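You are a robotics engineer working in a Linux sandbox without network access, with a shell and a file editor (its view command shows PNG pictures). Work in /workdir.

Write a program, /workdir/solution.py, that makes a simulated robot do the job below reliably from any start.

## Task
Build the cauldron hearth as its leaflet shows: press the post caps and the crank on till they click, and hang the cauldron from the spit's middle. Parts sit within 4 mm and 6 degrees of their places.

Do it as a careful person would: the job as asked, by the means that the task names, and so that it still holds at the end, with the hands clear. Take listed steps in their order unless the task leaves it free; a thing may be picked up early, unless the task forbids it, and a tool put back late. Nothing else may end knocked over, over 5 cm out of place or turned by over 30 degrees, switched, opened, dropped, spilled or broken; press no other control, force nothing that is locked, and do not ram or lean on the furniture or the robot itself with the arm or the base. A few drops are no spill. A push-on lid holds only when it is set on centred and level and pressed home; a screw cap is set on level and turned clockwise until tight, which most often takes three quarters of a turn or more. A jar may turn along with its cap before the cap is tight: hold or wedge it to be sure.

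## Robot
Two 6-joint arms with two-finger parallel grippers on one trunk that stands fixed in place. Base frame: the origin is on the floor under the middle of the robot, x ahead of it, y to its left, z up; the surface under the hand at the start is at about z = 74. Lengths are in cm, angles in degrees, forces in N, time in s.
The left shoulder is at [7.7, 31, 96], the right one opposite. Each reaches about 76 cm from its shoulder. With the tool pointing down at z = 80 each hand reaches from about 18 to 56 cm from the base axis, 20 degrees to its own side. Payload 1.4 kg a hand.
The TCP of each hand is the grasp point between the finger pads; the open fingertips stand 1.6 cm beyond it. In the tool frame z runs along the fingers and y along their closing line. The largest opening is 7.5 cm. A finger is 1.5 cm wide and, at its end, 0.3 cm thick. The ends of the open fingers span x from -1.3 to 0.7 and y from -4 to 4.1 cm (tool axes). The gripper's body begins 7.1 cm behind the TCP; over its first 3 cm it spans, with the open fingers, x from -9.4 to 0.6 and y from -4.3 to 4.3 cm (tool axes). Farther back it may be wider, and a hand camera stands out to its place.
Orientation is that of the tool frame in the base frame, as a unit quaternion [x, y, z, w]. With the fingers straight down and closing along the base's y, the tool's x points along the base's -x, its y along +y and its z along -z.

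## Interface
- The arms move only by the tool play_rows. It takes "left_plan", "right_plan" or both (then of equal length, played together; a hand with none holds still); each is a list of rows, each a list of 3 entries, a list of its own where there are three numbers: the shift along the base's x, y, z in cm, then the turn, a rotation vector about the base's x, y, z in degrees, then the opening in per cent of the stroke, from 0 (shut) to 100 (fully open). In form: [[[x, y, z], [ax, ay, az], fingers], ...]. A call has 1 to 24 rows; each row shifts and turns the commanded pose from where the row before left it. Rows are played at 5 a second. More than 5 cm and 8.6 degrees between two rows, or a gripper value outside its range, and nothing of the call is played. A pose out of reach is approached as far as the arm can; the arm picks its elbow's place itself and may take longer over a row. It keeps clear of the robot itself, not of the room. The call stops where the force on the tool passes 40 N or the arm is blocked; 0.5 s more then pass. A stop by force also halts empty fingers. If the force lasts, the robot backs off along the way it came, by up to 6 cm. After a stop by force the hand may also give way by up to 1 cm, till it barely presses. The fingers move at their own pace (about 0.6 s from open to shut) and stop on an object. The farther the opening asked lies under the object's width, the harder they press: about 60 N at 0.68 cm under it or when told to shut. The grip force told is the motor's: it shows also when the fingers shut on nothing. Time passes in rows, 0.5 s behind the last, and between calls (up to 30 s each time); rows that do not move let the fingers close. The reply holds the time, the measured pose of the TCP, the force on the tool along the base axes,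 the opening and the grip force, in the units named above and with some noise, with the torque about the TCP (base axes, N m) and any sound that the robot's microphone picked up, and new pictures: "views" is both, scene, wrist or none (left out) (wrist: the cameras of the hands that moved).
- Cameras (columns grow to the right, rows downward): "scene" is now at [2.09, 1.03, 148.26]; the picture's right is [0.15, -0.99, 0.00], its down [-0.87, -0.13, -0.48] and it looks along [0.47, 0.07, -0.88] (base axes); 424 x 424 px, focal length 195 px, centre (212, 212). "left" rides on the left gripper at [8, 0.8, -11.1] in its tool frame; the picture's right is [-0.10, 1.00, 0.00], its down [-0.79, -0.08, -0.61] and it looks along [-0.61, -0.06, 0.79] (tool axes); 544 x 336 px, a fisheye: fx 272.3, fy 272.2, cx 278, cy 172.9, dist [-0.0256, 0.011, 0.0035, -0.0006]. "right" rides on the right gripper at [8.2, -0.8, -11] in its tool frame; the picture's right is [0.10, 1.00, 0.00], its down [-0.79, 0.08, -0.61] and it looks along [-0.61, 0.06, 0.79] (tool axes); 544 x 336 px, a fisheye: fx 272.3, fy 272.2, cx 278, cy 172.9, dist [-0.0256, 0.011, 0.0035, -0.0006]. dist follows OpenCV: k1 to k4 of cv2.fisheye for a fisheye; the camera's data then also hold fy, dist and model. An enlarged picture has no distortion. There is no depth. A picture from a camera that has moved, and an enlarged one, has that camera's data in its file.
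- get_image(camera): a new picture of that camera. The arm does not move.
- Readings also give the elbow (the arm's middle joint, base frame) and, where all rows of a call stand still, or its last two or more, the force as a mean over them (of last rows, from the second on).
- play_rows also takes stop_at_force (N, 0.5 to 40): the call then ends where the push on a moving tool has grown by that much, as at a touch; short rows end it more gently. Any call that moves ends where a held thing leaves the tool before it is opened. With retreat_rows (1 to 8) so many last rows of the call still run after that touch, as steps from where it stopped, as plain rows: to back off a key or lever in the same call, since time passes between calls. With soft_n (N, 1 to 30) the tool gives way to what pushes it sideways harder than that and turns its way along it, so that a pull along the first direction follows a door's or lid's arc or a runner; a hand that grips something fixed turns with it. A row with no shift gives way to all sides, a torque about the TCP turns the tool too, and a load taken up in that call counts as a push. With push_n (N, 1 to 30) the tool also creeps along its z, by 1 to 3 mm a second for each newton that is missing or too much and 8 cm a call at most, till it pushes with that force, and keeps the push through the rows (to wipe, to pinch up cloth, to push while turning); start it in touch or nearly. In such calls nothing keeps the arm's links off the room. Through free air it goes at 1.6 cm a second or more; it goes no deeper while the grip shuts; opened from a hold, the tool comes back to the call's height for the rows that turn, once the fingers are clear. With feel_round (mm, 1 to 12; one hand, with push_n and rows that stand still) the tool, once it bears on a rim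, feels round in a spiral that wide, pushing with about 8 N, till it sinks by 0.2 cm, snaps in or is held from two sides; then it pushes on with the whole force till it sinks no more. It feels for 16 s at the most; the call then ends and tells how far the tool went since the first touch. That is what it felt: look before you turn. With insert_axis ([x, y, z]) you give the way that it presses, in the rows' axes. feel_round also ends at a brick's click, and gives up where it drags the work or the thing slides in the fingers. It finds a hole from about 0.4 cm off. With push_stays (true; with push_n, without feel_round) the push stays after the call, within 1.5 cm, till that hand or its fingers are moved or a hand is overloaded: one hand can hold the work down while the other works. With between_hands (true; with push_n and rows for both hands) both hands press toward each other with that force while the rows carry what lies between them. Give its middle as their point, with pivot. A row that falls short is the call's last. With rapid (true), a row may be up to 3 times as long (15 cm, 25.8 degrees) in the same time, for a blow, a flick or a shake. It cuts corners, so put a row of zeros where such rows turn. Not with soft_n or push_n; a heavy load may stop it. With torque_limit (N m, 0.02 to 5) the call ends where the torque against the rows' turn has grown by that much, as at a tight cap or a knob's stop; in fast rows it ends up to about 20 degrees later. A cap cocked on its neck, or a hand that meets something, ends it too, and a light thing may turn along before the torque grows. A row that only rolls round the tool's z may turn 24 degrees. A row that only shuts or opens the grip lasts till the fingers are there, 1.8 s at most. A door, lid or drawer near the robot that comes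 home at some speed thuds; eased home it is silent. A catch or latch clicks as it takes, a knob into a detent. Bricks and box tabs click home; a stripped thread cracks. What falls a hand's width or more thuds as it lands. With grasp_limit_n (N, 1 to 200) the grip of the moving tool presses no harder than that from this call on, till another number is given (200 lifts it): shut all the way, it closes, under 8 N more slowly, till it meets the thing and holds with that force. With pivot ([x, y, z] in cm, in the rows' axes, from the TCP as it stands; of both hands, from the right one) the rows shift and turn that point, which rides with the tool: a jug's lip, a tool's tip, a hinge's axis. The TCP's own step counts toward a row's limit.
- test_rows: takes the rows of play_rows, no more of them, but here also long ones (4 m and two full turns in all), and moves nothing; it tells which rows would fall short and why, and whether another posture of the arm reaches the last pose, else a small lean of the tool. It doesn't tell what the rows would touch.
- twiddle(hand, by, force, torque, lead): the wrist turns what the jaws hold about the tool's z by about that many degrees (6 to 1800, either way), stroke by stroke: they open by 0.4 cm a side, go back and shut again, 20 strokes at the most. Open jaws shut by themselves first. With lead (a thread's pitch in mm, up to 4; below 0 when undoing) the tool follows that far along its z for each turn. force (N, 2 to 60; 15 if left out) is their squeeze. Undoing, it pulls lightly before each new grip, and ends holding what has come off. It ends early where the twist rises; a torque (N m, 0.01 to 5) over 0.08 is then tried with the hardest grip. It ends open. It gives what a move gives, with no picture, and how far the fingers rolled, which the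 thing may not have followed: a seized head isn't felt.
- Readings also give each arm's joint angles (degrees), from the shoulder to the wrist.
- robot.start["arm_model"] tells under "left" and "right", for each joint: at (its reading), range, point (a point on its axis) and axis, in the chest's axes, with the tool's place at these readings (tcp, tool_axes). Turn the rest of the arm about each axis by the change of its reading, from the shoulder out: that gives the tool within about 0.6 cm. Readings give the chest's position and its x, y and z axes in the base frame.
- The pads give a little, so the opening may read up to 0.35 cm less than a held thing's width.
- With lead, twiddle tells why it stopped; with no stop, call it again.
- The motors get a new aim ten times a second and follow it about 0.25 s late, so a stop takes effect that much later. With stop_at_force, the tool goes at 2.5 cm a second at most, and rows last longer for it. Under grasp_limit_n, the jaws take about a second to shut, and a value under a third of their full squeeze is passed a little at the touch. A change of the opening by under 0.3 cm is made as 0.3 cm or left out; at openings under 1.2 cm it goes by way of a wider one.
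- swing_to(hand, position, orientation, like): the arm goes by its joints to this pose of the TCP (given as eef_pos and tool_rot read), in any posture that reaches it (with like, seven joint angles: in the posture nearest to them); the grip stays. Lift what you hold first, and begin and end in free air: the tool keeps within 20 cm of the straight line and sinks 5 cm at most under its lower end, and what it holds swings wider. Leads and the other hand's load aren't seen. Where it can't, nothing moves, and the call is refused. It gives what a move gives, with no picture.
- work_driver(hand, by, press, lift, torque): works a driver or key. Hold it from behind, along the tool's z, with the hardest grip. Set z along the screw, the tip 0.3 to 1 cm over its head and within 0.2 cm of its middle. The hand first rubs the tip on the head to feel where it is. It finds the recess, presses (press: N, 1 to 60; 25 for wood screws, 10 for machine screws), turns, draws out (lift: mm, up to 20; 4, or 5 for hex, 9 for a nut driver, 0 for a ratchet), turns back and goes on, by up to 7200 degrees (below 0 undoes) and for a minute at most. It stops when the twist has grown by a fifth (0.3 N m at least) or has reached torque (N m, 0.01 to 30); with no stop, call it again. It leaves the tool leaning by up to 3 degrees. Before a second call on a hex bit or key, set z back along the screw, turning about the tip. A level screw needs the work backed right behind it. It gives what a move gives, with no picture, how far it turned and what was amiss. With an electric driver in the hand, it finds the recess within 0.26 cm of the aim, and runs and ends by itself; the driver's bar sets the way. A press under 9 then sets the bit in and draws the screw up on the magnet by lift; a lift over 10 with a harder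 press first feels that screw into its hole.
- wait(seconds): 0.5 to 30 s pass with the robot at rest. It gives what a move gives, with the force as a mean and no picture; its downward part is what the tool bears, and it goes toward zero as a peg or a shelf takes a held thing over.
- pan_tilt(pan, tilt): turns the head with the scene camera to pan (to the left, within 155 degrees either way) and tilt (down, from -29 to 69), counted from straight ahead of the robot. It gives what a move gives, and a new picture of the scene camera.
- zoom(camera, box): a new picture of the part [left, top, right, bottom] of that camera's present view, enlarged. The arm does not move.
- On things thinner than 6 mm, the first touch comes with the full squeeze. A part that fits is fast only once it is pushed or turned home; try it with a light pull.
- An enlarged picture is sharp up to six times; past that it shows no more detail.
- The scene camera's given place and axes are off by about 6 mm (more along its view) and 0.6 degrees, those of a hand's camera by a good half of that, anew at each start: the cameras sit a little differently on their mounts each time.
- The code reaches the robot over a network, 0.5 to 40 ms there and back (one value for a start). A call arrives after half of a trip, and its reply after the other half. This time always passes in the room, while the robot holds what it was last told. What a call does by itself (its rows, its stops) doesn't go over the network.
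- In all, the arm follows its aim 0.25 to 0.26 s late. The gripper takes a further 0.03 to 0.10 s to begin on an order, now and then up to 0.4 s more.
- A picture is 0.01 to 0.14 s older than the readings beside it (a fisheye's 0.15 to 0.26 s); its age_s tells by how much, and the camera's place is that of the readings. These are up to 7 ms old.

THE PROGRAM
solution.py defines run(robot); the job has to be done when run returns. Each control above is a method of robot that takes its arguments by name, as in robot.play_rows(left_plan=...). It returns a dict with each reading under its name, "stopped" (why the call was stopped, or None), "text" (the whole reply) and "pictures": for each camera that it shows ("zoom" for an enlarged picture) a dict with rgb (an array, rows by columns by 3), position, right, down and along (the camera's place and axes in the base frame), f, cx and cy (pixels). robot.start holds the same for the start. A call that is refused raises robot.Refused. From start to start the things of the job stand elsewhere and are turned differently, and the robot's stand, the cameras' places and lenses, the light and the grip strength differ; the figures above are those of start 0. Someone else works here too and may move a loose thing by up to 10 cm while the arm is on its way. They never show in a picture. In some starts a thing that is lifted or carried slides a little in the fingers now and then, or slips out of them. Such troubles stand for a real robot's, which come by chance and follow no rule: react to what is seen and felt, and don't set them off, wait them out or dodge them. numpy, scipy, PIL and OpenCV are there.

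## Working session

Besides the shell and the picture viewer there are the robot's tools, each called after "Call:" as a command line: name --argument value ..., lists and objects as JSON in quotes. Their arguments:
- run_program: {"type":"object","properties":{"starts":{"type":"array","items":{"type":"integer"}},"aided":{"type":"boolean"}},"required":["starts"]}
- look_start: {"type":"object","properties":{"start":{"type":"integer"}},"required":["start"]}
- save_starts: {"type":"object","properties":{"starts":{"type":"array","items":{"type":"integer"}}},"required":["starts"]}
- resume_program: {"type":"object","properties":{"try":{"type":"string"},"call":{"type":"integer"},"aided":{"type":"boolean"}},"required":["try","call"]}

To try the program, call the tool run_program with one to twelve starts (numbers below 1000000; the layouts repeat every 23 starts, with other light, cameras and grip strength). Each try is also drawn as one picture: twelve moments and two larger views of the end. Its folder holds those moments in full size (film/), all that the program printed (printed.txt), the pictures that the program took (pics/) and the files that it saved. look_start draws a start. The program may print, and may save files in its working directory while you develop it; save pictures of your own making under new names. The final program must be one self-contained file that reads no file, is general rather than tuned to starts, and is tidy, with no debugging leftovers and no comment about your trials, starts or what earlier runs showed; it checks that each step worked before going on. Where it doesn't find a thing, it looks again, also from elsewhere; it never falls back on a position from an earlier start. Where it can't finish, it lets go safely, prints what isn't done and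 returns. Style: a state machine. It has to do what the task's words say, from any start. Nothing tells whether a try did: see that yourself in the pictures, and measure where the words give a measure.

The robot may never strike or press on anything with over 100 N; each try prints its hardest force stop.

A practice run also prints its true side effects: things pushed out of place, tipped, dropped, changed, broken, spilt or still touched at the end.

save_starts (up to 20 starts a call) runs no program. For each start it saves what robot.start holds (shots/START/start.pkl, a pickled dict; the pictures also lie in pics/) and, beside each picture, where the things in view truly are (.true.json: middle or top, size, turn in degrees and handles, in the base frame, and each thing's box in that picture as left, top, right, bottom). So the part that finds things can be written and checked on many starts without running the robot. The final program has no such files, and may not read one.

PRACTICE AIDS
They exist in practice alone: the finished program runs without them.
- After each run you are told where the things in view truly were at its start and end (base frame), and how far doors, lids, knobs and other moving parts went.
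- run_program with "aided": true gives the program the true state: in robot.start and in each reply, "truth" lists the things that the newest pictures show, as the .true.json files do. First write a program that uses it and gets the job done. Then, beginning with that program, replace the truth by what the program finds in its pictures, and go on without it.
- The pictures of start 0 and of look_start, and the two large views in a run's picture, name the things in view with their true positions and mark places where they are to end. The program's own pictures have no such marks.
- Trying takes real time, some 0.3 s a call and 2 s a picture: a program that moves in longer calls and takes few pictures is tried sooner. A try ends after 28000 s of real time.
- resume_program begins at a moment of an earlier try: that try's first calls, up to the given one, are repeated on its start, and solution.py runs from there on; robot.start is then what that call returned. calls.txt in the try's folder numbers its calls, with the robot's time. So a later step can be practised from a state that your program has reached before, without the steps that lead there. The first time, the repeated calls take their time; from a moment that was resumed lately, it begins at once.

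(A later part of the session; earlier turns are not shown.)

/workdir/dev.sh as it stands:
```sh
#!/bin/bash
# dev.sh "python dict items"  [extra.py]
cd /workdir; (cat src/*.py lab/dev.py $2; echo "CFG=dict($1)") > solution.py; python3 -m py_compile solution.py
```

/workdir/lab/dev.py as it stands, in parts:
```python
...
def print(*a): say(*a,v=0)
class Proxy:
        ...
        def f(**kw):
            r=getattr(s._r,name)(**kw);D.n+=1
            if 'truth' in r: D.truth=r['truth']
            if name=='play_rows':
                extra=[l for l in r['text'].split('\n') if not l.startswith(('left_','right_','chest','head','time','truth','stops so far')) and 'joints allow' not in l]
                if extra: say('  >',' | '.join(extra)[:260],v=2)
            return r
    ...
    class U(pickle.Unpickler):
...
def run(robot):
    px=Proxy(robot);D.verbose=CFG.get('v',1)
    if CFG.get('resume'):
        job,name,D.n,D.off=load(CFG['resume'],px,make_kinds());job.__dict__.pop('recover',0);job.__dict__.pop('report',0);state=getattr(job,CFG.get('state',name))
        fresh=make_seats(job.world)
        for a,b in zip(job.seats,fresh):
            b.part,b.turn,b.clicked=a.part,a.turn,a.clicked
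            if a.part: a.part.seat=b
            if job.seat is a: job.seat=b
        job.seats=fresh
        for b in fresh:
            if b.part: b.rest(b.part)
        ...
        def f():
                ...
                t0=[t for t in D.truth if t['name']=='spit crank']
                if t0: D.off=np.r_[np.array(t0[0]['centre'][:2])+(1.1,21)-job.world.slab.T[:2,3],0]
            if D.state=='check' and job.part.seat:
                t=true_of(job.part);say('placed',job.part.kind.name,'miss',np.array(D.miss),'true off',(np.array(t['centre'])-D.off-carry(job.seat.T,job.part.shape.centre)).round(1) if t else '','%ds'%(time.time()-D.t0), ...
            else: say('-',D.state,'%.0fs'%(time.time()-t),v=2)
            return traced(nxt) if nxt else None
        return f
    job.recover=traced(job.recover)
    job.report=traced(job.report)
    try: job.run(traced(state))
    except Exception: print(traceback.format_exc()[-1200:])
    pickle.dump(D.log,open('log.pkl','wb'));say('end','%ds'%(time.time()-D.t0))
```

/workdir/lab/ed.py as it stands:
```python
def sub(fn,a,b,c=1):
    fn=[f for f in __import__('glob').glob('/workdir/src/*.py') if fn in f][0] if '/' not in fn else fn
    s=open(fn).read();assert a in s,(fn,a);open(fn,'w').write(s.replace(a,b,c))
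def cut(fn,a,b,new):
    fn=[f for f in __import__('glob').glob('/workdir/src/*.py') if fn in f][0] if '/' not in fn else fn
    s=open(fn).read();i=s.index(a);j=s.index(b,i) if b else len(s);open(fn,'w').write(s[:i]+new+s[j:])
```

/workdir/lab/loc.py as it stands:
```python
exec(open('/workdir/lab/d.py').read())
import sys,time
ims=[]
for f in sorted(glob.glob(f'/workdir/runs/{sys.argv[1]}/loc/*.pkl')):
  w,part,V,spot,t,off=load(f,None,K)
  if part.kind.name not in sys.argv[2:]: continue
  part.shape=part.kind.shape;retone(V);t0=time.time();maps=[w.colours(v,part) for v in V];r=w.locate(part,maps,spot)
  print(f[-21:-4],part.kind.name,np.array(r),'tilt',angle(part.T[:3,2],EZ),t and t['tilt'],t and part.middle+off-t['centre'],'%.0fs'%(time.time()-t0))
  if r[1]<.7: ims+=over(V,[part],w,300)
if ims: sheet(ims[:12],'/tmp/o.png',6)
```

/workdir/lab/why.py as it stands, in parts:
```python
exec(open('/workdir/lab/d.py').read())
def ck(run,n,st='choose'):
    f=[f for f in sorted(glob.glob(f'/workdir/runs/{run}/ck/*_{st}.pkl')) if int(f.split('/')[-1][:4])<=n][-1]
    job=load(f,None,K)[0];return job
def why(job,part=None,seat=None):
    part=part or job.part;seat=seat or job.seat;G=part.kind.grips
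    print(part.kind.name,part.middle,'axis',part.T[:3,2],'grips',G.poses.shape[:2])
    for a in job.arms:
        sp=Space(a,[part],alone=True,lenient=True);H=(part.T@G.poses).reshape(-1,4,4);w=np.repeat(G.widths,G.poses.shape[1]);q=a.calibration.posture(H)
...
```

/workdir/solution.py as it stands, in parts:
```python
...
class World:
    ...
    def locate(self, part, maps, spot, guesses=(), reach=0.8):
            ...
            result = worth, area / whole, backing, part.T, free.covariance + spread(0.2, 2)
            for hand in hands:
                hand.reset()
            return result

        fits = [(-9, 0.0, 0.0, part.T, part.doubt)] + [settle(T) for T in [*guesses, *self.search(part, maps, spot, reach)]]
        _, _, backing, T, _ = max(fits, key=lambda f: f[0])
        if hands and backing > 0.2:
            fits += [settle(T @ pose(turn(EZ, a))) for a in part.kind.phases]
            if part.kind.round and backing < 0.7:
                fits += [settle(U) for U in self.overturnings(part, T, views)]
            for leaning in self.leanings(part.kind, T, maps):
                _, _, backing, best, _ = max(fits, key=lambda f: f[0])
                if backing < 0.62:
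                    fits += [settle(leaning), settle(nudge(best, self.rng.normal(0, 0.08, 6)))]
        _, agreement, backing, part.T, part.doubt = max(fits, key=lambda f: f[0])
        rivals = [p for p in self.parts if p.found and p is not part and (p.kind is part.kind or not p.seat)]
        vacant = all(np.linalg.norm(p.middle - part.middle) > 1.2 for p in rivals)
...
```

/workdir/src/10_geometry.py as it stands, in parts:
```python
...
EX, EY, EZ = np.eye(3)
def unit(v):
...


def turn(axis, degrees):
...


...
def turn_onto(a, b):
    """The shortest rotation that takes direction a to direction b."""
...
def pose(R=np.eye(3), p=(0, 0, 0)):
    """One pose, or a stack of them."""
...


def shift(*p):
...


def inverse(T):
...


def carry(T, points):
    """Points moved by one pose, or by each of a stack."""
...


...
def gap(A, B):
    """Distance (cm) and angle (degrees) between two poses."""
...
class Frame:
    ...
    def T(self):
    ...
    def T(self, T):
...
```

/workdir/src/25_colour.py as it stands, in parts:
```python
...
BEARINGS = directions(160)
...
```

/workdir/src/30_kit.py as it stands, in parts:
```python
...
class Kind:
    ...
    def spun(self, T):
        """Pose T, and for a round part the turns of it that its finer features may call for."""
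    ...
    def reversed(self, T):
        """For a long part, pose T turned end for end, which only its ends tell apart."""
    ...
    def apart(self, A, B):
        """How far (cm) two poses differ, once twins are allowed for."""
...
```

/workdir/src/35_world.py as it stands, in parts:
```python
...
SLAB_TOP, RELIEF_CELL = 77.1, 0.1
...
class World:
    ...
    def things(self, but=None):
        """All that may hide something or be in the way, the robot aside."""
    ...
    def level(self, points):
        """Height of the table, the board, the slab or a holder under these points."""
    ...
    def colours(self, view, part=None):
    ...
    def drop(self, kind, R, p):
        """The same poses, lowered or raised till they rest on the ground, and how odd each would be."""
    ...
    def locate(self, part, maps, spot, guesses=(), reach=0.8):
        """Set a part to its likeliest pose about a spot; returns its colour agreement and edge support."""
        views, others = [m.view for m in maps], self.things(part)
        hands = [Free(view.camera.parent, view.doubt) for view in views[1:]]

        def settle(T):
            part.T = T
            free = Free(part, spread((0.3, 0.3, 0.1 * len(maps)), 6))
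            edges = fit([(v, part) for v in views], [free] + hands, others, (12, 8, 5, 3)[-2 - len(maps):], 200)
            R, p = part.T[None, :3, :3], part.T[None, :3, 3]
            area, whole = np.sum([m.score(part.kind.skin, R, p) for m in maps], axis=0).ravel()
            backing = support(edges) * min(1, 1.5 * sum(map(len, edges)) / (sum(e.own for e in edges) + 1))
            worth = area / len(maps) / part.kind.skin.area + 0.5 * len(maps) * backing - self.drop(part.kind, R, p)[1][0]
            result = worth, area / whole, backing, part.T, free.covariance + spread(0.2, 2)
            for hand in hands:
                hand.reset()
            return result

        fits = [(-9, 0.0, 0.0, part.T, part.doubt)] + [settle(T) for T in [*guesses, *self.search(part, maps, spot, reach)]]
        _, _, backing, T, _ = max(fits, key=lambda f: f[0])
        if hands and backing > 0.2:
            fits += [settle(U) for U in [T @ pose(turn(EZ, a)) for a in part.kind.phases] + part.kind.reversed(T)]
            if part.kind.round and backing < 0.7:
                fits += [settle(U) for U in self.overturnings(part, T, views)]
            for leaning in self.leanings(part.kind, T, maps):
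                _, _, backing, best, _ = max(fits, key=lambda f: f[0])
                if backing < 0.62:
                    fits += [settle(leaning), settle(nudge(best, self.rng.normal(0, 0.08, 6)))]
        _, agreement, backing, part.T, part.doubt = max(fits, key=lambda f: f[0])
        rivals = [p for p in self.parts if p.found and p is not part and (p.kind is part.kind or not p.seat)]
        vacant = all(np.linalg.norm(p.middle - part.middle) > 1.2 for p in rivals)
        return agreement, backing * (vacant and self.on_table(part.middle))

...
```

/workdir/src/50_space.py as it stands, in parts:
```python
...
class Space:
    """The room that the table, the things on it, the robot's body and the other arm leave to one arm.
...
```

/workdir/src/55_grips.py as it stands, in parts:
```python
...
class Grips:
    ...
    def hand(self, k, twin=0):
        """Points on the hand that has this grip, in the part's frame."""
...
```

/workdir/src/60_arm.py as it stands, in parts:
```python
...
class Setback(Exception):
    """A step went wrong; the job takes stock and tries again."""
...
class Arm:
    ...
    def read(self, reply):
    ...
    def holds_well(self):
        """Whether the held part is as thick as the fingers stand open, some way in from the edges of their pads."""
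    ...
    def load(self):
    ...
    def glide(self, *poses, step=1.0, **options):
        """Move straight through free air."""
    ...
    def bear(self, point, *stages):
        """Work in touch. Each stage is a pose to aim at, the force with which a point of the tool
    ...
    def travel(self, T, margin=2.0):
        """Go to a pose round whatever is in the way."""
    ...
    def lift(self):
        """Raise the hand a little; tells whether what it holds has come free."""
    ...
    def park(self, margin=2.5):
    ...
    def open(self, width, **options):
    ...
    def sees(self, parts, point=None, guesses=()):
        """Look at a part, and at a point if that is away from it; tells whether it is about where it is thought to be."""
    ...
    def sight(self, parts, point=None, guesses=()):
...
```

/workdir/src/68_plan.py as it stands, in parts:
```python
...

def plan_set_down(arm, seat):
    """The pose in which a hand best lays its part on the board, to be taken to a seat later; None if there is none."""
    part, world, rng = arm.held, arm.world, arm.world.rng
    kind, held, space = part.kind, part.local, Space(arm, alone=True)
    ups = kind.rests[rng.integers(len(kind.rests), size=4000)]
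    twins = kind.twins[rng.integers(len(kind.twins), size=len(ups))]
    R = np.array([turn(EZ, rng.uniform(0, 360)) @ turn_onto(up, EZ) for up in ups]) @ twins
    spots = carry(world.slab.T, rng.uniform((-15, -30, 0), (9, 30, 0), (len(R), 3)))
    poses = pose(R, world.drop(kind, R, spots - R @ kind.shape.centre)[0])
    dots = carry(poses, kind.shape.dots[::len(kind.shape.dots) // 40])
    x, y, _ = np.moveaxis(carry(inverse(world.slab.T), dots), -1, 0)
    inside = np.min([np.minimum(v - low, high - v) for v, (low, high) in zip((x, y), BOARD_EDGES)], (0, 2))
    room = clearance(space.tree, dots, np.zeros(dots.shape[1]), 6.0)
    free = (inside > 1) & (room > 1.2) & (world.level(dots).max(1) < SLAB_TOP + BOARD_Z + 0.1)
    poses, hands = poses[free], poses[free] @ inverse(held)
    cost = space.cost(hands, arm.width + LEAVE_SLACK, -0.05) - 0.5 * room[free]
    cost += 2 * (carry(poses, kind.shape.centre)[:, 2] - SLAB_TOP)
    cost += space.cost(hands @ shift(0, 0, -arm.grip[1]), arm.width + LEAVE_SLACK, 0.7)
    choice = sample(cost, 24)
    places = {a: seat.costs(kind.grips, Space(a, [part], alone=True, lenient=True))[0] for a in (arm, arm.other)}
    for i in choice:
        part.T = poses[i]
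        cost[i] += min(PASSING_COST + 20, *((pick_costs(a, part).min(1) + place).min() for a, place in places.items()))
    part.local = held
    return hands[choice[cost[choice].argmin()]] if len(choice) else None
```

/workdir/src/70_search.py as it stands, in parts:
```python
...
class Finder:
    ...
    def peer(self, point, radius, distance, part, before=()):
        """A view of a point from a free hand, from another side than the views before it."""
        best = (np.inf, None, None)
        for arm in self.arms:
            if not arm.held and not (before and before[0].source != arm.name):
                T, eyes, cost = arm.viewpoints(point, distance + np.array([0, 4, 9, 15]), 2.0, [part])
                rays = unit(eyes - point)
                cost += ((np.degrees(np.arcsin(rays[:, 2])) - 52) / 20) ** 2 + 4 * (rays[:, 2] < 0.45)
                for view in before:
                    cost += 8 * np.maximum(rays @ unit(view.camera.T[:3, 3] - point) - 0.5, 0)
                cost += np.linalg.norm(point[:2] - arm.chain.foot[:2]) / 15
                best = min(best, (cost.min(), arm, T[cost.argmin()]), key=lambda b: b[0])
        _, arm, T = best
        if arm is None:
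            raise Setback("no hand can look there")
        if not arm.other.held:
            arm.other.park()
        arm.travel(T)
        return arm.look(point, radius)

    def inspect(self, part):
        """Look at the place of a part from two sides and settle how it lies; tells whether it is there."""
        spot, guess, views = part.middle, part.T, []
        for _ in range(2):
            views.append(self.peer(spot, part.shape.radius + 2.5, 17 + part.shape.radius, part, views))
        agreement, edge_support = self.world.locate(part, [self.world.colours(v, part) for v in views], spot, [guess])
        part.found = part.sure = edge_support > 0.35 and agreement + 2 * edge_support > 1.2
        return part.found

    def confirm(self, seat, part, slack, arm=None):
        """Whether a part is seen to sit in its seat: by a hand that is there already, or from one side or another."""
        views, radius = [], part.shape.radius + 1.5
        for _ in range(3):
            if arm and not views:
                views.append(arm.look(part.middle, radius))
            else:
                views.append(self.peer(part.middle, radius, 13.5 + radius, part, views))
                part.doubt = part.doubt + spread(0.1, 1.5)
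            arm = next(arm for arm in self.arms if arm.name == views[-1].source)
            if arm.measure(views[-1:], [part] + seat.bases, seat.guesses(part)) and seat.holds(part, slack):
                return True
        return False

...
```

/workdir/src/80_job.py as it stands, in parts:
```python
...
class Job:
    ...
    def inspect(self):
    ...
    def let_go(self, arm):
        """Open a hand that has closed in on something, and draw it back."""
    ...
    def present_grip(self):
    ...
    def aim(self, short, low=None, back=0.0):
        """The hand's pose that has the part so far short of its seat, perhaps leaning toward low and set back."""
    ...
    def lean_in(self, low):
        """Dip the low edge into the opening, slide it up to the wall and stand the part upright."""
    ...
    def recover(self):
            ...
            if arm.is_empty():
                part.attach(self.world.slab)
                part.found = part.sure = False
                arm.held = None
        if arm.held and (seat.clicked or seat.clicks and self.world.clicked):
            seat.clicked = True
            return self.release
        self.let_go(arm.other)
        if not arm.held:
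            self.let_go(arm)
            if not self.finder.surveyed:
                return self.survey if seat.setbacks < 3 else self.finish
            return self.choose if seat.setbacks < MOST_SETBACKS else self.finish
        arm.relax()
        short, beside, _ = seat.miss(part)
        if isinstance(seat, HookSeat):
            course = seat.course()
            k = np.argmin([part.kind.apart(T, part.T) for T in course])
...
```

```bash
cd /workdir && cp -r src /tmp/src_before && cat > /tmp/e1.py <<'E'
exec(open('/workdir/lab/ed.py').read())
# locate: ends told apart by edges
sub('35_','''            fits += [settle(U) for U in [T @ pose(turn(EZ, a)) for a in part.kind.phases] + part.kind.reversed(T)]
''','''            fits += [settle(T @ pose(turn(EZ, a))) for a in part.kind.phases]
''')
sub('35_','''        _, agreement, backing, part.T, part.doubt = max(fits, key=lambda f: f[0])
''','''        likeliest = max(fits, key=lambda f: f[0])
        ends = [likeliest] + [settle(U) for U in part.kind.reversed(likeliest[3])]
        _, agreement, backing, part.T, part.doubt = max(ends, key=lambda f: f[2] - gap(f[3], before)[1] / 8000)
''')
sub('35_','''        views, others = [m.view for m in maps], self.things(part)
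''','''        views, others, before = [m.view for m in maps], self.things(part), part.T
''')
sub('35_',"[(-9, 0.0, 0.0, part.T, part.doubt)]","[(-9, 0.0, 0.0, before, part.doubt)]")
# views from elsewhere
sub('70_','''            if not arm.held and not (before and before[0].source != arm.name):
''','''            if not arm.held:
''')
sub('70_','''                    cost += 8 * np.maximum(rays @ unit(view.camera.T[:3, 3] - point) - 0.5, 0)
''','''                    alike = rays @ unit(view.camera.T[:3, 3] - point)
                    cost += 8 * np.maximum(alike - 0.5, 0) + 10 * (alike > 0.95) + 5 * (view.source != arm.name)
''')
cut('70_','    def inspect(self, part):','    def confirm(','''    def inspect(self, part):
        """Look at the place of a part from two or three sides and settle how it lies; tells whether it is there."""
        spot, radius = part.middle, part.shape.radius
        views = [self.peer(spot, radius + 2.5, 17 + radius, part)]
        for _ in range(2):
            views.append(self.peer(spot, radius + 2.5, 17 + radius, part, views))
            agreement, edge_support = self.world.locate(part, [self.world.colours(v, part) for v in views], spot, [part.T])
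            if agreement < 0.1 or edge_support > 0.6:
                break
        part.found = part.sure = edge_support > 0.35 and agreement + 2 * edge_support > 1.2
        return part.found

''')
# setting down
cut('68_','def plan_set_down(','    dots = carry(poses','''def plan_set_down(arm, seat):
    """The pose in which a hand best lays its part on the board, to be taken to a seat later; None if there is none.

    A part that is held badly is moved and turned as little as may be."""
    part, world, rng = arm.held, arm.world, arm.world.rng
    kind, held, now, space = part.kind, part.local, part.T[:3, :3], Space(arm, alone=True)
    levelled = turn_onto(now @ kind.ups[(kind.ups @ now[2]).argmax()], EZ) @ now
    R = [turn(EZ, rng.uniform(0, 360)) @ turn_onto(up, EZ) for up in rng.choice(kind.ups, 4000)]
    R = np.array(R + [turn(EZ, rng.normal(0, 30)) @ U for U in (levelled, now) * 800])
    spots = carry(world.slab.T, rng.uniform((-15, -30, 0), (9, 30, 0), (len(R), 3)))
    places, oddness = world.drop(kind, R, spots - R @ kind.shape.centre)
    poses = pose(R, places + np.outer(5 * np.minimum(oddness, 0.1), EZ) * (len(kind.rests) > 0))
''')
E
grep -n "def gap" -A6 src/10_geometry.py; grep -n "def twist" -A8 src/10_geometry.py; grep -n "def turn_onto" -A12 src/10_geometry.py;  grep -n "def surface" -A22 src/10_geometry.py
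```

```text
63:def gap(A, B):
64-    """Distance (cm) and angle (degrees) between two poses."""
65-    x = twist(A, B)
66-    return float(np.linalg.norm(x[:3])), float(np.degrees(np.linalg.norm(x[3:])))
67-
68-
69-def spread(cm, degrees, axes=None):
54:def twist(A, B):
55-    """Shift (cm) and turn (radians) that take pose B to pose A, in the outer axes."""
56-    return np.r_[A[:3, 3] - B[:3, 3], rotvec(A[:3, :3] @ B[:3, :3].T)]
57-
58-
59-def nudge(T, x):
60-    return pose(cv2.Rodrigues(np.array(x[3:], float))[0] @ T[:3, :3], T[:3, 3] + x[:3])
61-
62-
19:def turn_onto(a, b):
20-    """The shortest rotation that takes direction a to direction b."""
21-    a, b = unit(a), unit(b)
22-    axis = np.cross(a, b)
23-    if np.linalg.norm(axis) < 1e-9:
24-        axis = np.cross(a, EX if abs(a[0]) < 0.9 else EY)
25-    return turn(axis, angle(a, b))
26-
27-
28-def angle(a, b):
29-    return float(np.degrees(np.arccos(np.clip(unit(a) @ unit(b), -1, 1))))
30-
31-
189:    def surface(self, spacing):
190-        """Points about evenly spread over the outside, their normals, colours and the area of each."""
191-        triangles = np.concatenate([s.triangles for s in self.solids])
192-        normals = np.concatenate([s.normals for s in self.solids])
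193-        colours = np.array([s.colour for s in self.solids for _ in s.normals])
194-        sides = triangles[:, 1:] - triangles[:, :1]
195-        total = np.cumsum(np.linalg.norm(np.cross(sides[:, 0], sides[:, 1]), axis=1) / 2)
196-        k = np.searchsorted(total, np.arange(0.5, total[-1] / spacing ** 2 - 0.5) * spacing ** 2)
197-        u = np.outer(np.arange(len(k)), (0.7548777, 0.5698403)) % 1
198-        u = np.where(u.sum(1, keepdims=True) > 1, 1 - u, u)
199-        points = triangles[k, 0] + (u[:, :, None] * sides[k]).sum(1)
200-        bare = self.distance(points + 0.02 * normals[k], 0.1) > 0
201-        return points[bare], normals[k][bare], colours[k][bare], spacing ** 2
202-
203-    @cached_property
204-    def dots(self):
205-        """Points that stand for the shape in tests of clearance."""
206-        points, _, _, area = self.surface(0.5)
207-        return self.surface(max(0.25, np.sqrt(len(points) * area / 3000)))[0]
208-
209-    def blocks(self, eye, points, margin=0.0):
210-        """Which sight lines from eye to the points (in the shape's frame) pass through it."""
211-        length = np.linalg.norm(points - eye, axis=1)
```

```bash
cd /workdir && python3 - <<'E'
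s=open('/tmp/e1.py').read()
s=s[:s.index("# setting down")]
s+=r"""
sub('25_','''np.einsum("nij,ni->nj", R, to_eye) @ BEARINGS.T''','''(np.einsum("nij,ni->nj", R, to_eye) - skin.points.mean(0)) @ BEARINGS.T''')
cut('68_','def plan_set_down(','    dots = carry(poses','''def plan_set_down(arm, seat):
    \"\"\"The pose in which a hand best lays its part on the board, to be taken to a seat later; None if there is none.

    A part that is held badly is moved and turned as little as may be.\"\"\"
    part, world, rng = arm.held, arm.world, arm.world.rng
    kind, held, now, space = part.kind, part.local, part.T[:3, :3], Space(arm, alone=True)
    levelled = turn_onto(now @ kind.ups[(kind.ups @ now[2]).argmax()], EZ) @ now
    R = [turn(EZ, rng.uniform(0, 360)) @ turn_onto(up, EZ) for up in rng.choice(kind.ups, 4000)]
    R = np.array(R + [turn(EZ, rng.normal(0, 30)) @ U for U in (levelled, now) * 800])
    spots = carry(world.slab.T, rng.uniform((-15, -30, 0), (9, 30, 0), (len(R), 3)))
    places, oddness = world.drop(kind, R, spots - R @ kind.shape.centre)
    poses = pose(R, places)
''')
sub('68_','''    cost += 2 * (carry(poses, kind.shape.centre)[:, 2] - SLAB_TOP)
''','''    cost += 2 * (carry(poses, kind.shape.centre)[:, 2] - SLAB_TOP) + 100 * oddness[free]
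    cost += (0.2 if arm.holds_well() else 3) * np.array([np.dot(gap(T, arm.hand.T), (0.1, 0.02)) for T in hands])
''')
# job
sub('80_','''else self.report
''','''else self.give_up
''')
sub('80_','''        arm.lift()
        return self.carry
''','''        self.lift(arm)
        return self.carry
''')
sub('80_','''        arm.lift()
        return self.set_down
''','''        self.lift(arm)
        return self.set_down
''')
sub('80_','''    def pick(self):
''','''    def lift(self, arm):
        \"\"\"Raise the part that was just taken; one that is caught is left where it is.\"\"\"
        start = arm.hand.T
        with suppress(Setback):
            arm.glide(shift(0, 0, 3) @ start, step=0.6, stop_at_force=20)
        if gap(arm.hand.T, start)[0] < 1:
            self.let_go(arm)
            self.part.sure = False
            raise Setback(f"the {self.part.kind.name} doesn't come free")

    def pick(self):
''')
cut('60_','    def lift(self):','    def park(','')
sub('80_','''        arm.sight([self.part], guesses=self.part.kind.spun(self.part.T))
        grips = self.present_grip()
''','''        arm.sight([self.part], guesses=self.part.kind.spun(self.part.T))
        if not arm.holds_well():
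            self.tries += 2
            raise Setback(f"the {self.part.kind.name} is slipping from the fingers")
        grips = self.present_grip()
''')
sub('80_','''        self.arm.sight([self.part] + bases + near, point)
''','''        before = self.part.local
        self.arm.sight([self.part] + bases + near, point)
        if self.part.kind.apart(before, self.part.local) > 1.5:
            raise Setback(f"the {self.part.kind.name} has slid in the fingers")
''')
sub('80_','self.lean_in(low)','self.lean_in(aside, low)')
cut('80_','    def lean_in(self, low):','    def push(self)','''    def lean_in(self, aside, low):
        \"\"\"Dip the low edge into the opening, slide it up to the wall and stand the part upright.\"\"\"
        arm, depth, way = self.arm, self.seat.depth, self.seat.way
        side, across = unit(low), unit(np.cross(way, low))
        dipped, leaning, upright, inside = aside @ [self.aim(depth, low, 1), self.aim(depth, low),
                                                    self.aim(depth - 0.3), self.aim(depth - 0.7)]
        arm.bear(self.tip, (dipped, 0, 2), (dipped, 2.5 * way, 2))
        arm.bear(self.tip, *[(leaning, 2.5 * way + push * side + rub * across, 2)
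                             for push, rub in ((1.5, 0), (2.5, 1), (3, -1), (3, 1), (3, -1), (3, 0))])
        arm.bear(self.tip, (upright, 3.5 * way + 1.5 * side, 8), (inside, 2.5 * way, 3))

''')
sub('80_','''        arm, part = self.arm, self.part
        arm.sight([part])
        T = plan_set_down''','''        arm, part = self.arm, self.part
        arm.sees([part])
        T = plan_set_down''')
sub('80_','''        arm.travel(shift(0, 0, 3) @ T)
        arm.sight([part])
        T = lying @ inverse(part.local)
        arm.glide(shift(0, 0, 0.5) @ T)
''','''        arm.travel(shift(0, 0, 3) @ T)
        if arm.sees([part]) and part.kind.apart(lying, T @ part.local) < 1.5:
            T = lying @ inverse(part.local)
        T = shift(0, 0, arm.world.drop(part.kind, *unpacked(T @ part.local))) @ T
        arm.glide(shift(0, 0, 0.5) @ T, step=0.6, stop_at_force=12)
''')
"""
open('/tmp/e1.py','w').write(s)
E
sed -n 1,62p src/10_geometry.py
```

```text
# ---------------------------------------------------------------- geometry

EX, EY, EZ = np.eye(3)


def unit(v):
    v = np.asarray(v, float)
    return v / np.maximum(np.linalg.norm(v, axis=-1, keepdims=True), 1e-12)


def turn(axis, degrees):
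    return cv2.Rodrigues(unit(axis) * np.radians(degrees))[0]


def rotvec(R):
    return Rotation.from_matrix(R).as_rotvec()


def turn_onto(a, b):
    """The shortest rotation that takes direction a to direction b."""
    a, b = unit(a), unit(b)
    axis = np.cross(a, b)
    if np.linalg.norm(axis) < 1e-9:
        axis = np.cross(a, EX if abs(a[0]) < 0.9 else EY)
    return turn(axis, angle(a, b))


def angle(a, b):
    return float(np.degrees(np.arccos(np.clip(unit(a) @ unit(b), -1, 1))))


def pose(R=np.eye(3), p=(0, 0, 0)):
    """One pose, or a stack of them."""
    T = np.zeros((np.shape(R)[:-2] or np.shape(p)[:-1]) + (4, 4))
    T[..., :3, :3], T[..., :3, 3], T[..., 3, 3] = R, p, 1
    return T


def shift(*p):
    return pose(p=np.ravel(p))


def inverse(T):
    R = T[..., :3, :3].swapaxes(-1, -2)
    return pose(R, -(R @ T[..., :3, 3:])[..., 0])


def carry(T, points):
    """Points moved by one pose, or by each of a stack."""
    turned = np.asarray(points, float) @ T[..., :3, :3].swapaxes(-1, -2)
    return turned + (T[..., None, :3, 3] if np.ndim(points) > 1 else T[..., :3, 3])


def twist(A, B):
    """Shift (cm) and turn (radians) that take pose B to pose A, in the outer axes."""
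    return np.r_[A[:3, 3] - B[:3, 3], rotvec(A[:3, :3] @ B[:3, :3].T)]


def nudge(T, x):
    return pose(cv2.Rodrigues(np.array(x[3:], float))[0] @ T[:3, :3], T[:3, 3] + x[:3])
```

```bash
cd /workdir && python3 - <<'E'
s=open('/tmp/e1.py').read()
s=s[:s.index("sub('80_','''        arm.travel(shift(0, 0, 3) @ T)")]
s+=r"""
sub('80_','''        arm.sight([part])
        T = lying @ inverse(part.local)
        arm.glide(shift(0, 0, 0.5) @ T)
''','''        if arm.sees([part]) and part.kind.apart(lying, T @ part.local) < 1.5:
            T = lying @ inverse(part.local)
        T = shift(0, 0, -self.world.aloft(part, T @ part.local)) @ T
        arm.glide(shift(0, 0, 0.5) @ T)
''')
sub('35_','''    def on_table(self, points):''','''    def aloft(self, part, T):
        \"\"\"How high above the ground a part is in pose T.\"\"\"
        dots = carry(T, part.shape.dots)
        return (dots[:, 2] - self.level(dots)).min()

    def on_table(self, points):''')
sub('60_','''        part.sure = backing > 0.45
''','''        part.sure = backing > 0.45
        if not part.sure:
            part.local = before
''')
sub('80_','''    def finish(self):''','''    def give_up(self):
        \"\"\"Lower what a hand still holds till it touches something, and let go.\"\"\"
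        for arm in self.arms:
            with suppress(Setback):
                if arm.held:
                    arm.glide(shift(0, 0, -self.world.aloft(arm.held, arm.held.T)) @ arm.hand.T, step=0.4, stop_at_force=10)
            with suppress(Setback):
                self.let_go(arm)
        return self.finish

    def finish(self):''')
sub('80_','''        for arm in self.arms:
            arm.park()
        return self.report

    def report(self):
        undone''','''        for arm in self.arms:
            with suppress(Setback):
                arm.park()
        undone''')
"""
open('/tmp/e1.py','w').write(s)
E
python3 /tmp/e1.py && sed -i "s/job.report=traced(job.report)/job.give_up=traced(job.give_up)/; s/job.__dict__.pop('report',0)/job.__dict__.pop('report',0);job.__dict__.pop('give_up',0)/" lab/dev.py && grep -n "plan_set_down" -A32 src/68_plan.py | tail -24; cat lab/v.py
```

```text
51-    R = [turn(EZ, rng.uniform(0, 360)) @ turn_onto(up, EZ) for up in rng.choice(kind.ups, 4000)]
52-    R = np.array(R + [turn(EZ, rng.normal(0, 30)) @ U for U in (levelled, now) * 800])
53-    spots = carry(world.slab.T, rng.uniform((-15, -30, 0), (9, 30, 0), (len(R), 3)))
54-    places, oddness = world.drop(kind, R, spots - R @ kind.shape.centre)
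55-    poses = pose(R, places)
56-    dots = carry(poses, kind.shape.dots[::len(kind.shape.dots) // 40])
57-    x, y, _ = np.moveaxis(carry(inverse(world.slab.T), dots), -1, 0)
58-    inside = np.min([np.minimum(v - low, high - v) for v, (low, high) in zip((x, y), BOARD_EDGES)], (0, 2))
59-    room = clearance(space.tree, dots, np.zeros(dots.shape[1]), 6.0)
60-    free = (inside > 1) & (room > 1.2) & (world.level(dots).max(1) < SLAB_TOP + BOARD_Z + 0.1)
61-    poses, hands = poses[free], poses[free] @ inverse(held)
62-    cost = space.cost(hands, arm.width + LEAVE_SLACK, -0.05) - 0.5 * room[free]
63-    cost += 2 * (carry(poses, kind.shape.centre)[:, 2] - SLAB_TOP) + 100 * oddness[free]
64-    cost += (0.2 if arm.holds_well() else 3) * np.array([np.dot(gap(T, arm.hand.T), (0.1, 0.02)) for T in hands])
65-    cost += space.cost(hands @ shift(0, 0, -arm.grip[1]), arm.width + LEAVE_SLACK, 0.7)
66-    choice = sample(cost, 24)
67-    places = {a: seat.costs(kind.grips, Space(a, [part], alone=True, lenient=True))[0] for a in (arm, arm.other)}
68-    for i in choice:
69-        part.T = poses[i]
70-        cost[i] += min(PASSING_COST + 20, *((pick_costs(a, part).min(1) + place).min() for a, place in places.items()))
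71-    part.local = held
72-    return hands[choice[cost[choice].argmin()]] if len(choice) else None
73-
74-
import glob,pickle,sys
for _f in [f.split('/')[-1][:-3] for f in sorted(glob.glob('/workdir/src/*.py'))]:
    exec(compile(open(f'/workdir/src/{_f}.py').read(),_f,'exec'))
from PIL import Image
np.set_printoptions(precision=2,suppress=True,linewidth=170)
def loadv(run):
    log=pickle.load(open(run+'/log.pkl','rb'))
    F=sorted(glob.glob(run+'/pics/*zoom.png'),key=lambda f:int(f.split('/')[-1].split('_')[0]));out=[]
    for f,n in zip(F,[n for n in sorted(log) if n>0 and log[n]['call'][0]=='zoom']):
        e=log[n];c=dict(e['pictures']['zoom']);c['rgb']=np.array(Image.open(f).convert('RGB'))
        T=pose(Rotation.from_matrix(np.c_[c['right'],c['down'],c['along']]).as_matrix(),c['position'])
        v=View(c,Frame(T));v.T0=T.copy();v.cam=e['call'][1]['camera'];v.state=e['state'];v.n=n;v.tag=e.get('tag');out.append(v)
    return log,out
def draw(view,edges,scale=2,crop=None,pad=25):
    im=cv2.resize(view.rgb,None,fx=scale,fy=scale,interpolation=cv2.INTER_CUBIC)
    for e in edges:
        if e.view is not view or not len(e): continue
        good=np.abs(e.miss())<1.2 if hasattr(e,'found') else np.ones(len(e),bool)
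        for p,g in zip(e.pixels,good):
            cv2.circle(im,tuple(np.round(((p+.5)*scale-.5)*16).astype(int)),14,(0,255,255) if g else (255,0,255),-1,cv2.LINE_AA,4)
    if crop:
        P=np.vstack([e.pixels for e in edges if e.view is view and len(e)]);lo=np.maximum((P.min(0)-pad)*scale,0).astype(int);hi=((P.max(0)+pad)*scale).astype(int)
        im=im[lo[1]:hi[1],lo[0]:hi[0]]
    return im
def sheet(ims,fn,cols=3,size=None):
    if size: ims=[cv2.resize(i,None,fx=size/max(i.shape[:2]),fy=size/max(i.shape[:2]),interpolation=cv2.INTER_AREA if size<max(i.shape[:2]) else cv2.INTER_CUBIC) for i in ims]
    w=max(i.shape[1] for i in ims);h=max(i.shape[0] for i in ims);M=np.zeros((h*((len(ims)+cols-1)//cols),w*cols,3),np.uint8)
    for k,i in enumerate(ims): M[k//cols*h:k//cols*h+i.shape[0],k%cols*w:k%cols*w+i.shape[1]]=i
    Image.fromarray(M).save(fn)
def loadt(run):
    log,V=loadv(run)
    for v in V:
        if v.cam!='scene': v.hand=Frame(v.state[v.cam+'_true'].copy());v.camera=Frame(v.state[v.cam+'_mount'].copy(),v.hand)
    return log,V
def rect(v,o,a,b,ra,rb,ppc,grid=1,title=''):
    o,a,b=map(lambda x:np.array(x,float),(o,a,b))
    us=ra[0]+(np.arange(int((ra[1]-ra[0])*ppc))+.5)/ppc;vs=rb[1]-(np.arange(int((rb[1]-rb[0])*ppc))+.5)/ppc
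    uv=v.project(o+us[None,:,None]*a+vs[:,None,None]*b).astype(np.float32)
    im=cv2.remap((255*(v.rgb/255.)**.7).astype(np.uint8),uv,None,cv2.INTER_CUBIC);ov=im.copy()
    for u in np.arange(np.ceil(ra[0]/grid)*grid,ra[1],grid):
        x=int(round((u-ra[0])*ppc-.5));cv2.line(ov,(x,0),(x,im.shape[0]),(0,255,255));cv2.putText(im,'%g'%u,(x+1,10),0,.35,(255,255,255))
    for w in np.arange(np.ceil(rb[0]/grid)*grid,rb[1],grid):
        y=int(round((rb[1]-w)*ppc-.5));cv2.line(ov,(0,y),(im.shape[1],y),(0,255,255));cv2.putText(im,'%g'%w,(1,y-1),0,.35,(255,255,255))
    im=cv2.addWeighted(im,.72,ov,.28,0);cv2.putText(im,title,(20,25),0,.5,(255,255,0));return im
def facing(v,p): 
    d=np.array(p)-v.camera.T[:3,3];return unit(np.cross(d,EZ))
def pack(ims,fn,W=1500):
    x=y=h=0;P=[]
    for i in ims:
        if x+i.shape[1]>W: x=0;y+=h;h=0
        P.append((x,y));x+=i.shape[1]+3;h=max(h,i.shape[0]+3)
    M=np.zeros((y+h,W,3),np.uint8)
    for (x,y),i in zip(P,ims): M[y:y+i.shape[0],x:x+i.shape[1]]=i
    Image.fromarray(M).save(fn)
def plot(x,y,c=None,title='',xl=None,yl=None,size=(260,260),line=False):
    x,y=np.asarray(x,float),np.asarray(y,float);W,H=size;im=np.full((H,W,3),255,np.uint8)
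    xl=xl or (x.min()-1e-9,x.max()+1e-9);yl=yl or (y.min()-1e-9,y.max()+1e-9)
    X=lambda x:25+(x-xl[0])/(xl[1]-xl[0])*(W-30);Y=lambda y:H-15-(y-yl[0])/(yl[1]-yl[0])*(H-30)
    def ticks(a,b):
        s=10**np.floor(np.log10((b-a)/2));s*=[k for k in(.5,1,2,5) if (b-a)/s/k<8][0];return np.arange(np.ceil(a/s)*s,b,s)
    for t in ticks(*xl): cv2.line(im,(int(X(t)),15),(int(X(t)),H-15),(215,)*3);cv2.putText(im,'%g'%round(t,4),(int(X(t))-8,H-3),0,.33,(0,0,0))
    for t in ticks(*yl): cv2.line(im,(25,int(Y(t))),(W-5,int(Y(t))),(215,)*3);cv2.putText(im,'%g'%round(t,4),(0,int(Y(t))+3),0,.33,(0,0,0))
    P=[(0,0,255),(255,0,0),(0,150,0),(255,150,0),(150,0,150),(0,170,170),(0,0,0)];c=np.zeros(len(x),int) if c is None else np.asarray(c,int)
    for i,(a,b) in enumerate(zip(x,y)):
        if np.isfinite(a+b):
            cv2.circle(im,(int(X(a)),int(Y(b))),2,P[c[i]%7],-1)
            if line and i and c[i]==c[i-1]: cv2.line(im,(int(X(x[i-1])),int(Y(y[i-1]))),(int(X(a)),int(Y(b))),P[c[i]%7])
    cv2.putText(im,title,(30,11),0,.4,(0,0,0));return im
```

```bash
cd /workdir && cat > /tmp/t2.py <<'E'
exec(open('/workdir/lab/d.py').read())
from collections import Counter,defaultdict
M=defaultdict(list)
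for run in sorted(glob.glob('/workdir/runs/032_*')):
  for f in sorted(glob.glob(run+'/ck/*_insert.pkl')+glob.glob(run+'/ck/*_hang.pkl')):
    job=load(f,None,K)[0];a=job.arm
    if not a.held: continue
    a.held.shape=a.held.kind.shape
    x,y,z=carry(a.held.local,a.held.shape.dots).T
    m=(z<1.45)&(x<.55)&(x>z-2)
    M[a.held.kind.name].append((np.ptp(y[m]) if m.any() else 0)-a.width)
for k,v in M.items(): print(k,len(v),np.sort(v)[:6])
for f in ['032_start55/ck/0729']:
    print(glob.glob('/workdir/runs/032_start55/ck/07*'))
E
python3 /tmp/t2.py; grep -n "see\b" runs/032_start55/full.txt | tail -22 | cut -c1-170
```

```text
0 flame 8 [0.07 0.08 0.09 0.11 0.13 0.13]
0 ring 8 [0.04 0.06 0.07 0.07 0.08 0.09]
0 log 24 [0.09 0.09 0.1 0.1 0.1 0.1]
0 toadstool 8 [0.16 0.18 0.19 0.2 0.2 0.2]
0 pumpkin 10 [-0.03 -0.01 -0.01 0. 0.11 0.13]
0 post 16 [0.09 0.09 0.1 0.11 0.11 0.12]
0 spit 14 [0.11 0.11 0.11 0.11 0.12 0.12]
0 cap 14 [0.07 0.07 0.08 0.08 0.08 0.09]
0 big gear 7 [0.15 0.15 0.15 0.17 0.17 0.18]
0 little gear 7 [0. 0.04 0.04 0.04 0.06 0.11]
0 crank 7 [0.09 0.09 0.1 0.1 0.11 0.11]
0 cauldron 6 [0.06 0.08 0.09 0.09 0.09 0.1]
0 ['/workdir/runs/032_start55/ck/0717_choose.pkl', '/workdir/runs/032_start55/ck/0735_choose.pkl', '/workdir/runs/032_start55/ck/0728_carry.pkl', '/workdir/runs/032_start55/ck/0731_recover.pkl']
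497:628 see crank [0. 0.88] h 0.20 p 0.15 0.6 e [0.11 -0.13 -0.04] tilt 90.0/90 ray 0.1%
498:630 see crank [0. 0.89] h 0.13 p 0.12 0.1 e [0.07 -0.02 -0.07] tilt 90.1/90 ray 0.4%
500:636 see crank [0. 0.9] h 0.09 p 0.11 0.9 e [0.13 -0.11 -0.02] tilt 89.6/90 ray 0.1%
502:640 see spit [0.84 0.97] h 0.14 p 0.07 0.1 e [0.04 -0.01 0.01] tilt 90.1/90 ray 0.1%
503:642 see spit [0.83 0.93] h 0.05 p 0.05 0.0 e [0.04 0.04 0.01] tilt 90.0/90 ray -0.1%
505:649 see crank [0.89 0.91 0.97 0.85 0.7] h 0.17 p 0.02 0.4 e [0.2 0.01 -0.09] tilt 90.0/90 ray 0.6%
507:652 see crank [0.9 0.89 0.96 0.86 0.74] h 0.09 p 0.00 0.1 e [0.15 0.06 -0.09] tilt 89.8/90 ray 0.6%
513:659 see crank [0.87 0.91 0.95 0.84 0.73] h 0.10 p 0.01 0.2 e [0.15 0.08 -0.1] tilt 90.1/90 ray 0.7%
521:666 see crank [0.82 0.87 0. 0.82 0.77] h 0.13 p 0.01 0.5 e [0.15 0.05 -0.13] tilt 90.2/89 ray 0.9%
548:695 see crank [0.89 0.9 0. ] h 0.23 p 0.24 0.6 e [0.12 0.03 -0.17] tilt 89.5/90 ray 1.0%
550:697 see crank [0. 0.85 0.79] h 0.01 p 0.02 0.1 e [0.16 0.02 -0.13] tilt 90.3/90 ray 1.1%
552:699 see crank [0.93 0.88 0. ] h 0.13 p 0.15 0.2 e [0.17 0.16 -0.08] tilt 90.4/90 ray 1.3%
556:702 see crank [0. 0.9] h 0.11 p 0.05 0.4 e [0.15 0.14 -0.09] tilt 90.2/90 ray 0.4%
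557:704 see crank [0. 0.91] h 0.11 p 0.03 0.2 e [0.13 0.16 -0.1] tilt 90.1/90 ray 0.5%
558:710 see crank [0. 0.78 0.79 0.92 0.57] h 0.15 p 0.08 1.1 e [0.07 0.1 -0.04] tilt 90.0/90 ray 0.4%
565:717 see crank [0. 0.85 0. ] h 0.03 p 0.02 0.2 e [0.25 0.05 0.03] tilt 89.7/90 ray 0.4%
571:721 see cauldron [0.84 0.65] h 0.04 p 0.32 2.0 e [-0.07 0.09 0.05] tilt 1.6/0 ray -0.3%
572:723 see cauldron [0.86 0.66] h 0.17 p 0.05 0.1 e [-0.09 0.07 0.08] tilt 1.6/0 ray -0.5%
574:729 see cauldron [0.78 0.28] h 0.05 p 0.80 4.5 e [-0.11 0.05 1.1] tilt 6.4/1 ray -5.5%
661:831 see cauldron [0.94 0.38] h 0.07 p 0.13 1.6 e [-0.49 0.88 -0.02] tilt 18.2/18 ray -5.1%
667:839 see cauldron [0.94 0.37] h 0.14 p 0.08 2.2 e [-0.6 0.78 -0.04] tilt 18.8/18 ray -5.0%
673:848 see cauldron [0.91 0.28] h 0.06 p 0.10 2.3 e [-0.78 0.89 0.01] tilt 18.3/18 ray -5.8%
```

```bash
cd /workdir && cat > /tmp/t3.py <<'E'
exec(open('/workdir/lab/why.py').read())
import glob
print([f[-16:] for f in sorted(glob.glob('/workdir/runs/032_start55/ck/0[789]*'))])
job=ck('032_start55',900);job.part.shape=job.part.kind.shape;why(job)
E
python3 /tmp/t3.py; tail -30 runs/032_start55/full.txt | cut -c1-160; cat src/45_hand.py
```

```text
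0 ['/0717_choose.pkl', 'k/0728_carry.pkl', '0731_recover.pkl', '/0735_choose.pkl', '/0831_choose.pkl', '0831_recover.pkl', '/0839_choose.pkl', '0839_recover.pkl', '/0848_choose.pkl', '0848_recover.pkl', '/0854_choose.pkl', '0854_recover.pkl', '/0859_choose.pkl', '0859_recover.pkl', '/0863_choose.pkl', '0863_recover.pkl', '0868_recover.pkl']
0 cauldron [61.97 7.57 79.29] axis [0.04 -0.07 1. ] grips (2258, 1)
0 left reach 190 body 190 room 0 best room -0.42 picks 0 inf places 139 both 0
0 right reach 159 body 159 room 3 best room -0.01 picks 0 inf places 86 both 0
839 see cauldron [0.94 0.37] h 0.14 p 0.08 2.2 e [-0.6 0.78 -0.04] tilt 18.8/18 ray -5.0%
839 setback: the cauldron isn't where it was
839 - recover 0s
844 inspect cauldron True [0.41 0.46] [61.8 8.4 79.2] e [-0.73 0.71 0.02] tilt 17.1/18 ray -2.4%
844 - choose 11s
844 plan cauldron left w 4.96 pad [0.2 -0.3 4.] z [0.2 -0.8 -0.6] off 6.00
848 see cauldron [0.91 0.28] h 0.06 p 0.10 2.3 e [-0.78 0.89 0.01] tilt 18.3/18 ray -5.8%
848 setback: the cauldron isn't where it was
848 - recover 0s
854 inspect cauldron True [0.4 0.41] [62.3 8. 79.4] e [-0.31 0.3 0.2] tilt 15.1/18 ray -1.2%
854 - choose 12s
854 setback: no grip suits the cauldron
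854 - recover 0s
859 inspect cauldron True [0.29 0.67] [62.7 7.5 79.1] e [0.13 -0.16 -0.08] tilt 17.7/18 ray 0.8%
859 - choose 12s
859 setback: no grip suits the cauldron
859 - recover 0s
863 inspect cauldron True [0.41 0.42] [62. 7.6 79.3] e [-0.6 -0.13 0.11] tilt 4.5/18 ray -1.8%
863 - choose 11s
863 setback: no grip suits the cauldron
863 - recover 0s
868 inspect cauldron True [0.38 0.5] [62.6 7.8 79.4] e [0.03 0.1 0.22] tilt 18.9/18 ray -0.6%
868 - choose 12s
868 setback: no grip suits the cauldron
868 - recover 0s
870 - finish 3s
870 not done: cauldron
870 - report 0s
870 - report 0s
870 end 1310s
# ---------------------------------------------------------------- the shape of the hand

STROKE = 7.5
# Sections of a finger in the tool frame: z, the x of its slanted back, its thickness.
FINGER = np.array([(1.6, -0.5, 0.3), (-0.9, -3.0, 0.7), (-3.1, -5.2, 1.7), (-4.7, -7.5, 2.5), (-5.3, -9.6, 2.6),
                   (-6.4, -9.6, 2.6)])
FINGER_FRONT = 0.65


def finger_shape(side):
    rows = [[(x, side * y, z) for x in (FINGER_FRONT, back) for y in (0, thick)] for z, back, thick in FINGER]
    return Shape([Solid(np.array(a + b), "black") for a, b in zip(rows, rows[1:])])


def palm_shape():
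    return Shape([box((-9.4, 0.9), (-4.4, 4.4), (-8.8, -6.4), "black"),
                  rod((-4.4, 0, -8.8), (-4.4, 0, -19), 3.2, "black", 8), rod((0, 0, -10), (7, 0, -13), 1.0, "black", 6)])


def hand_balls():
    """Balls that fill the shut hand: x, y, z, radius, and the share of the opening by which each moves."""
    balls, z = [], FINGER[0, 0] - 0.15
    while z > FINGER[-1, 0]:
        back, thick = (np.interp(-z, -FINGER[:, 0], FINGER[:, k]) for k in (1, 2))
        r = thick / 2
        pitch = max(0.4, 1.3 * r)
        balls += [(x, side * r, z, r, side / 2) for side in (1, -1)
                  for x in np.linspace(back + r, FINGER_FRONT - r, int((FINGER_FRONT - back) / pitch) + 1)]
        z -= pitch
    balls += [(x, y, -7.6, 1.6, 0) for x in np.linspace(-8.4, -0.4, 5) for y in np.linspace(-3.4, 3.4, 4)]
    balls += [(-4.4, 0, z, 3.3, 0) for z in (-10.5, -13, -15.5)] + [(-8.3, 0, -10, 2.2, 0)]
    balls += [(8.6, y, -11.9, 2.0, 0) for y in (-0.8, 0.8)] + [(x, 0, -10 - x / 3, 1.6, 0) for x in (1, 3.5, 6)]
    return np.array(balls)


BALLS = hand_balls()
PIECES = finger_shape(1), finger_shape(-1), palm_shape()


def hand_centres(T, opening):
    """Where the hand's balls lie in a stack of poses, each with its own opening."""
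    return carry(T, BALLS[:, :3]) + (BALLS[:, 4] * np.reshape(opening, (-1, 1)))[..., None] * T[:, None, :3, 1]


def arm_balls(chain, q):
    """Centres and radii of balls that cover the wrist and the forearm in a stack of postures."""
    points, axes, _ = chain.links(q)
    elbow, knuckle, wrist = points[:, 2], points[:, 3], points[:, 4]
    centres = [wrist + k * axes[:, 4] for k in (-7, -3.5, 0, 3.5, 7)]
    centres += [(wrist + knuckle) / 2] + [knuckle + t * (elbow - knuckle) for t in (0, 0.2, 0.4, 0.6)]
    return np.stack(centres, 1), np.array([3.8] * 5 + [5.5] * 5)
```

```bash
cd /workdir && python3 lab/loc.py 032_start70 post && cat > /tmp/t4.py <<'E'
exec(open('/workdir/lab/why.py').read())
import time
for run,n in(('032_start55',728),('032_start70',700),('032_start51',200),('032_start49',420),('032_start49',90),('032_start50',600)):
    job=ck(run,n,'carry');a=job.arm;p=a.held;p.shape=p.kind.shape;t=time.time()
    T=plan_set_down(a,job.seat);U=T@p.local
    print(p.kind.name,p.middle,'->',carry(U,p.shape.centre),U[:3,2],gap(T,a.hand.T),job.world.aloft(p,U),'%.1fs'%(time.time()-t))
E
python3 /tmp/t4.py && ./dev.sh "v=0"
```

```text
0 _start70/loc/0615 post [0.54 0.93] tilt 89.74 90 [-0.16 0.12 -0.15] 1s
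0 cauldron [47.71 26.09 82.54] -> [44.12 36.5 79.91] [0. 0. 1.] (12.260383603496592, 127.39196599291755) 0.00 18.4s
0 post [55.75 20.91 85.88] -> [47.87 15.54 83. ] [0.01 -0. 1. ] (10.35394281826843, 26.222638390172943) -0.01 17.4s
0 log [29.36 5.98 78.67] -> [28.59 19.41 75.6] [0.23 0.97 -0. ] (13.8168302324857, 26.765380110151487) -0.00 17.0sTraceback (most recent call last):
  File "/tmp/t4.py", line 5, in <module>
    T=plan_set_down(a,job.seat);U=T@p.local
                                  ~^~~~~~~~
ValueError: matmul: Input operand 0 does not have enough dimensions (has 0, gufunc core with signature (n?,k),(k,m?)->(n?,m?) requires 1)
```

```bash
cd /workdir && python3 - <<'E'
exec(open('/workdir/lab/ed.py').read())
sub('68_','''    places, oddness = world.drop(kind, R, spots - R @ kind.shape.centre)
    poses = pose(R, places)
''','''    poses = pose(R, world.drop(kind, R, spots - R @ kind.shape.centre)[0])
''')
sub('68_','''SLAB_TOP) + 100 * oddness[free]
''','''SLAB_TOP)
    cost += 40 * ((poses[:, 2, :3] @ kind.ups.T).max(1) < 0.999) + 5 * kind.stands * (poses[:, 2, 2] < 0.9)
''')
E
cat > /tmp/t4.py <<'E'
exec(open('/workdir/lab/why.py').read())
import time
for f in sorted(glob.glob('/workdir/runs/032_start49/ck/*carry.pkl')):
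    job=load(f,None,K)[0];a=job.arm;p=a.held;p.shape=p.kind.shape;t=time.time()
    T=plan_set_down(a,job.seat)
    if T is None: print(f[-14:],p.kind.name,'None',a.hand.T[:3,2],a.width,a.grip);continue
    U=T@p.local
    print(p.kind.name,p.middle,'->',carry(U,p.shape.centre),U[:3,2],np.array(gap(T,a.hand.T)),'%.1fs'%(time.time()-t))
E
python3 /tmp/t4.py
```

```text
0 flame [55.8 22. 79.58] -> [42.72 33.82 76.8] [-0. -0. 1.] [17.84 0.72] 25.0s
0 ring [31.07 46.13 78.62] -> [32.57 41.39 75.58] [-0. 0. 1.] [5.81 1.44] 14.5s
0 log [30.8 22.38 78.57] -> [38.31 38.67 75.6] [-0.36 0.93 0. ] [18.15 7.16] 9.6s
0 log [30.99 12.88 78.47] -> [29.76 15.62 75.6] [-0.35 0.94 0. ] [4.14 20.35] 13.0s
0 log [30.87 3.44 78.48] -> [30.32 13.47 75.6] [0.09 1. -0. ] [10.46 9.01] 15.3s
0 toadstool [40.59 -13.42 80.44] -> [30.35 5. 77.38] [-0. -0. 1.] [21.27 2.29] 25.0s
0 pumpkin [31.94 -9.12 80.1] -> [29.76 12.21 77.24] [0. 0. 1.] [21.67 33.9] 16.3s
0 post [52.44 37.23 85.82] -> [43.55 39.2 83. ] [-0. -0. 1.] [9.49 39.76] 13.6s
0 post [52.4 42.93 85.78] -> [43.25 41.97 83. ] [0.01 -0.01 1. ] [9.5 23.45] 12.3s
0 0400_carry.pkl spit None [0.17 -0.26 -0.95] 0.68 (np.float64(0.8), np.float64(3.0))
0 cap [56.24 38.7 78.78] -> [42.54 40.49 76.02] [0. -0. 1.] [14.08 2.5] 5.2s
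0 cap [55.94 50.75 77.97] -> [43.25 41.97 76.02] [-0. 0. 1.] [15.54 5.2] 4.8s
0 big gear [51.41 -11.06 79.93] -> [30.28 9.81 77.47] [-0.53 0.85 -0. ] [29.79 32.22] 38.7s
0 little gear [51.43 -5.49 78.71] -> [52.29 -16.76 76.68] [0.24 0.97 -0. ] [11.56 14.84] 33.3s
0 crank [43.46 -7.93 78.39] -> [41.69 -12.31 77.49] [-0.36 0.08 -0.93] [ 5.93 157.59] 11.7s
0 cauldron [31.28 30.36 82.7] -> [33.58 34.05 79.91] [-0. 0. 1.] [5.1 20.71] 16.7s
0 cauldron [35.74 9.09 93.68] -> [39.33 34.97 79.93] [-0.36 0.43 0.83] [30.64 29.24] 17.3s
```

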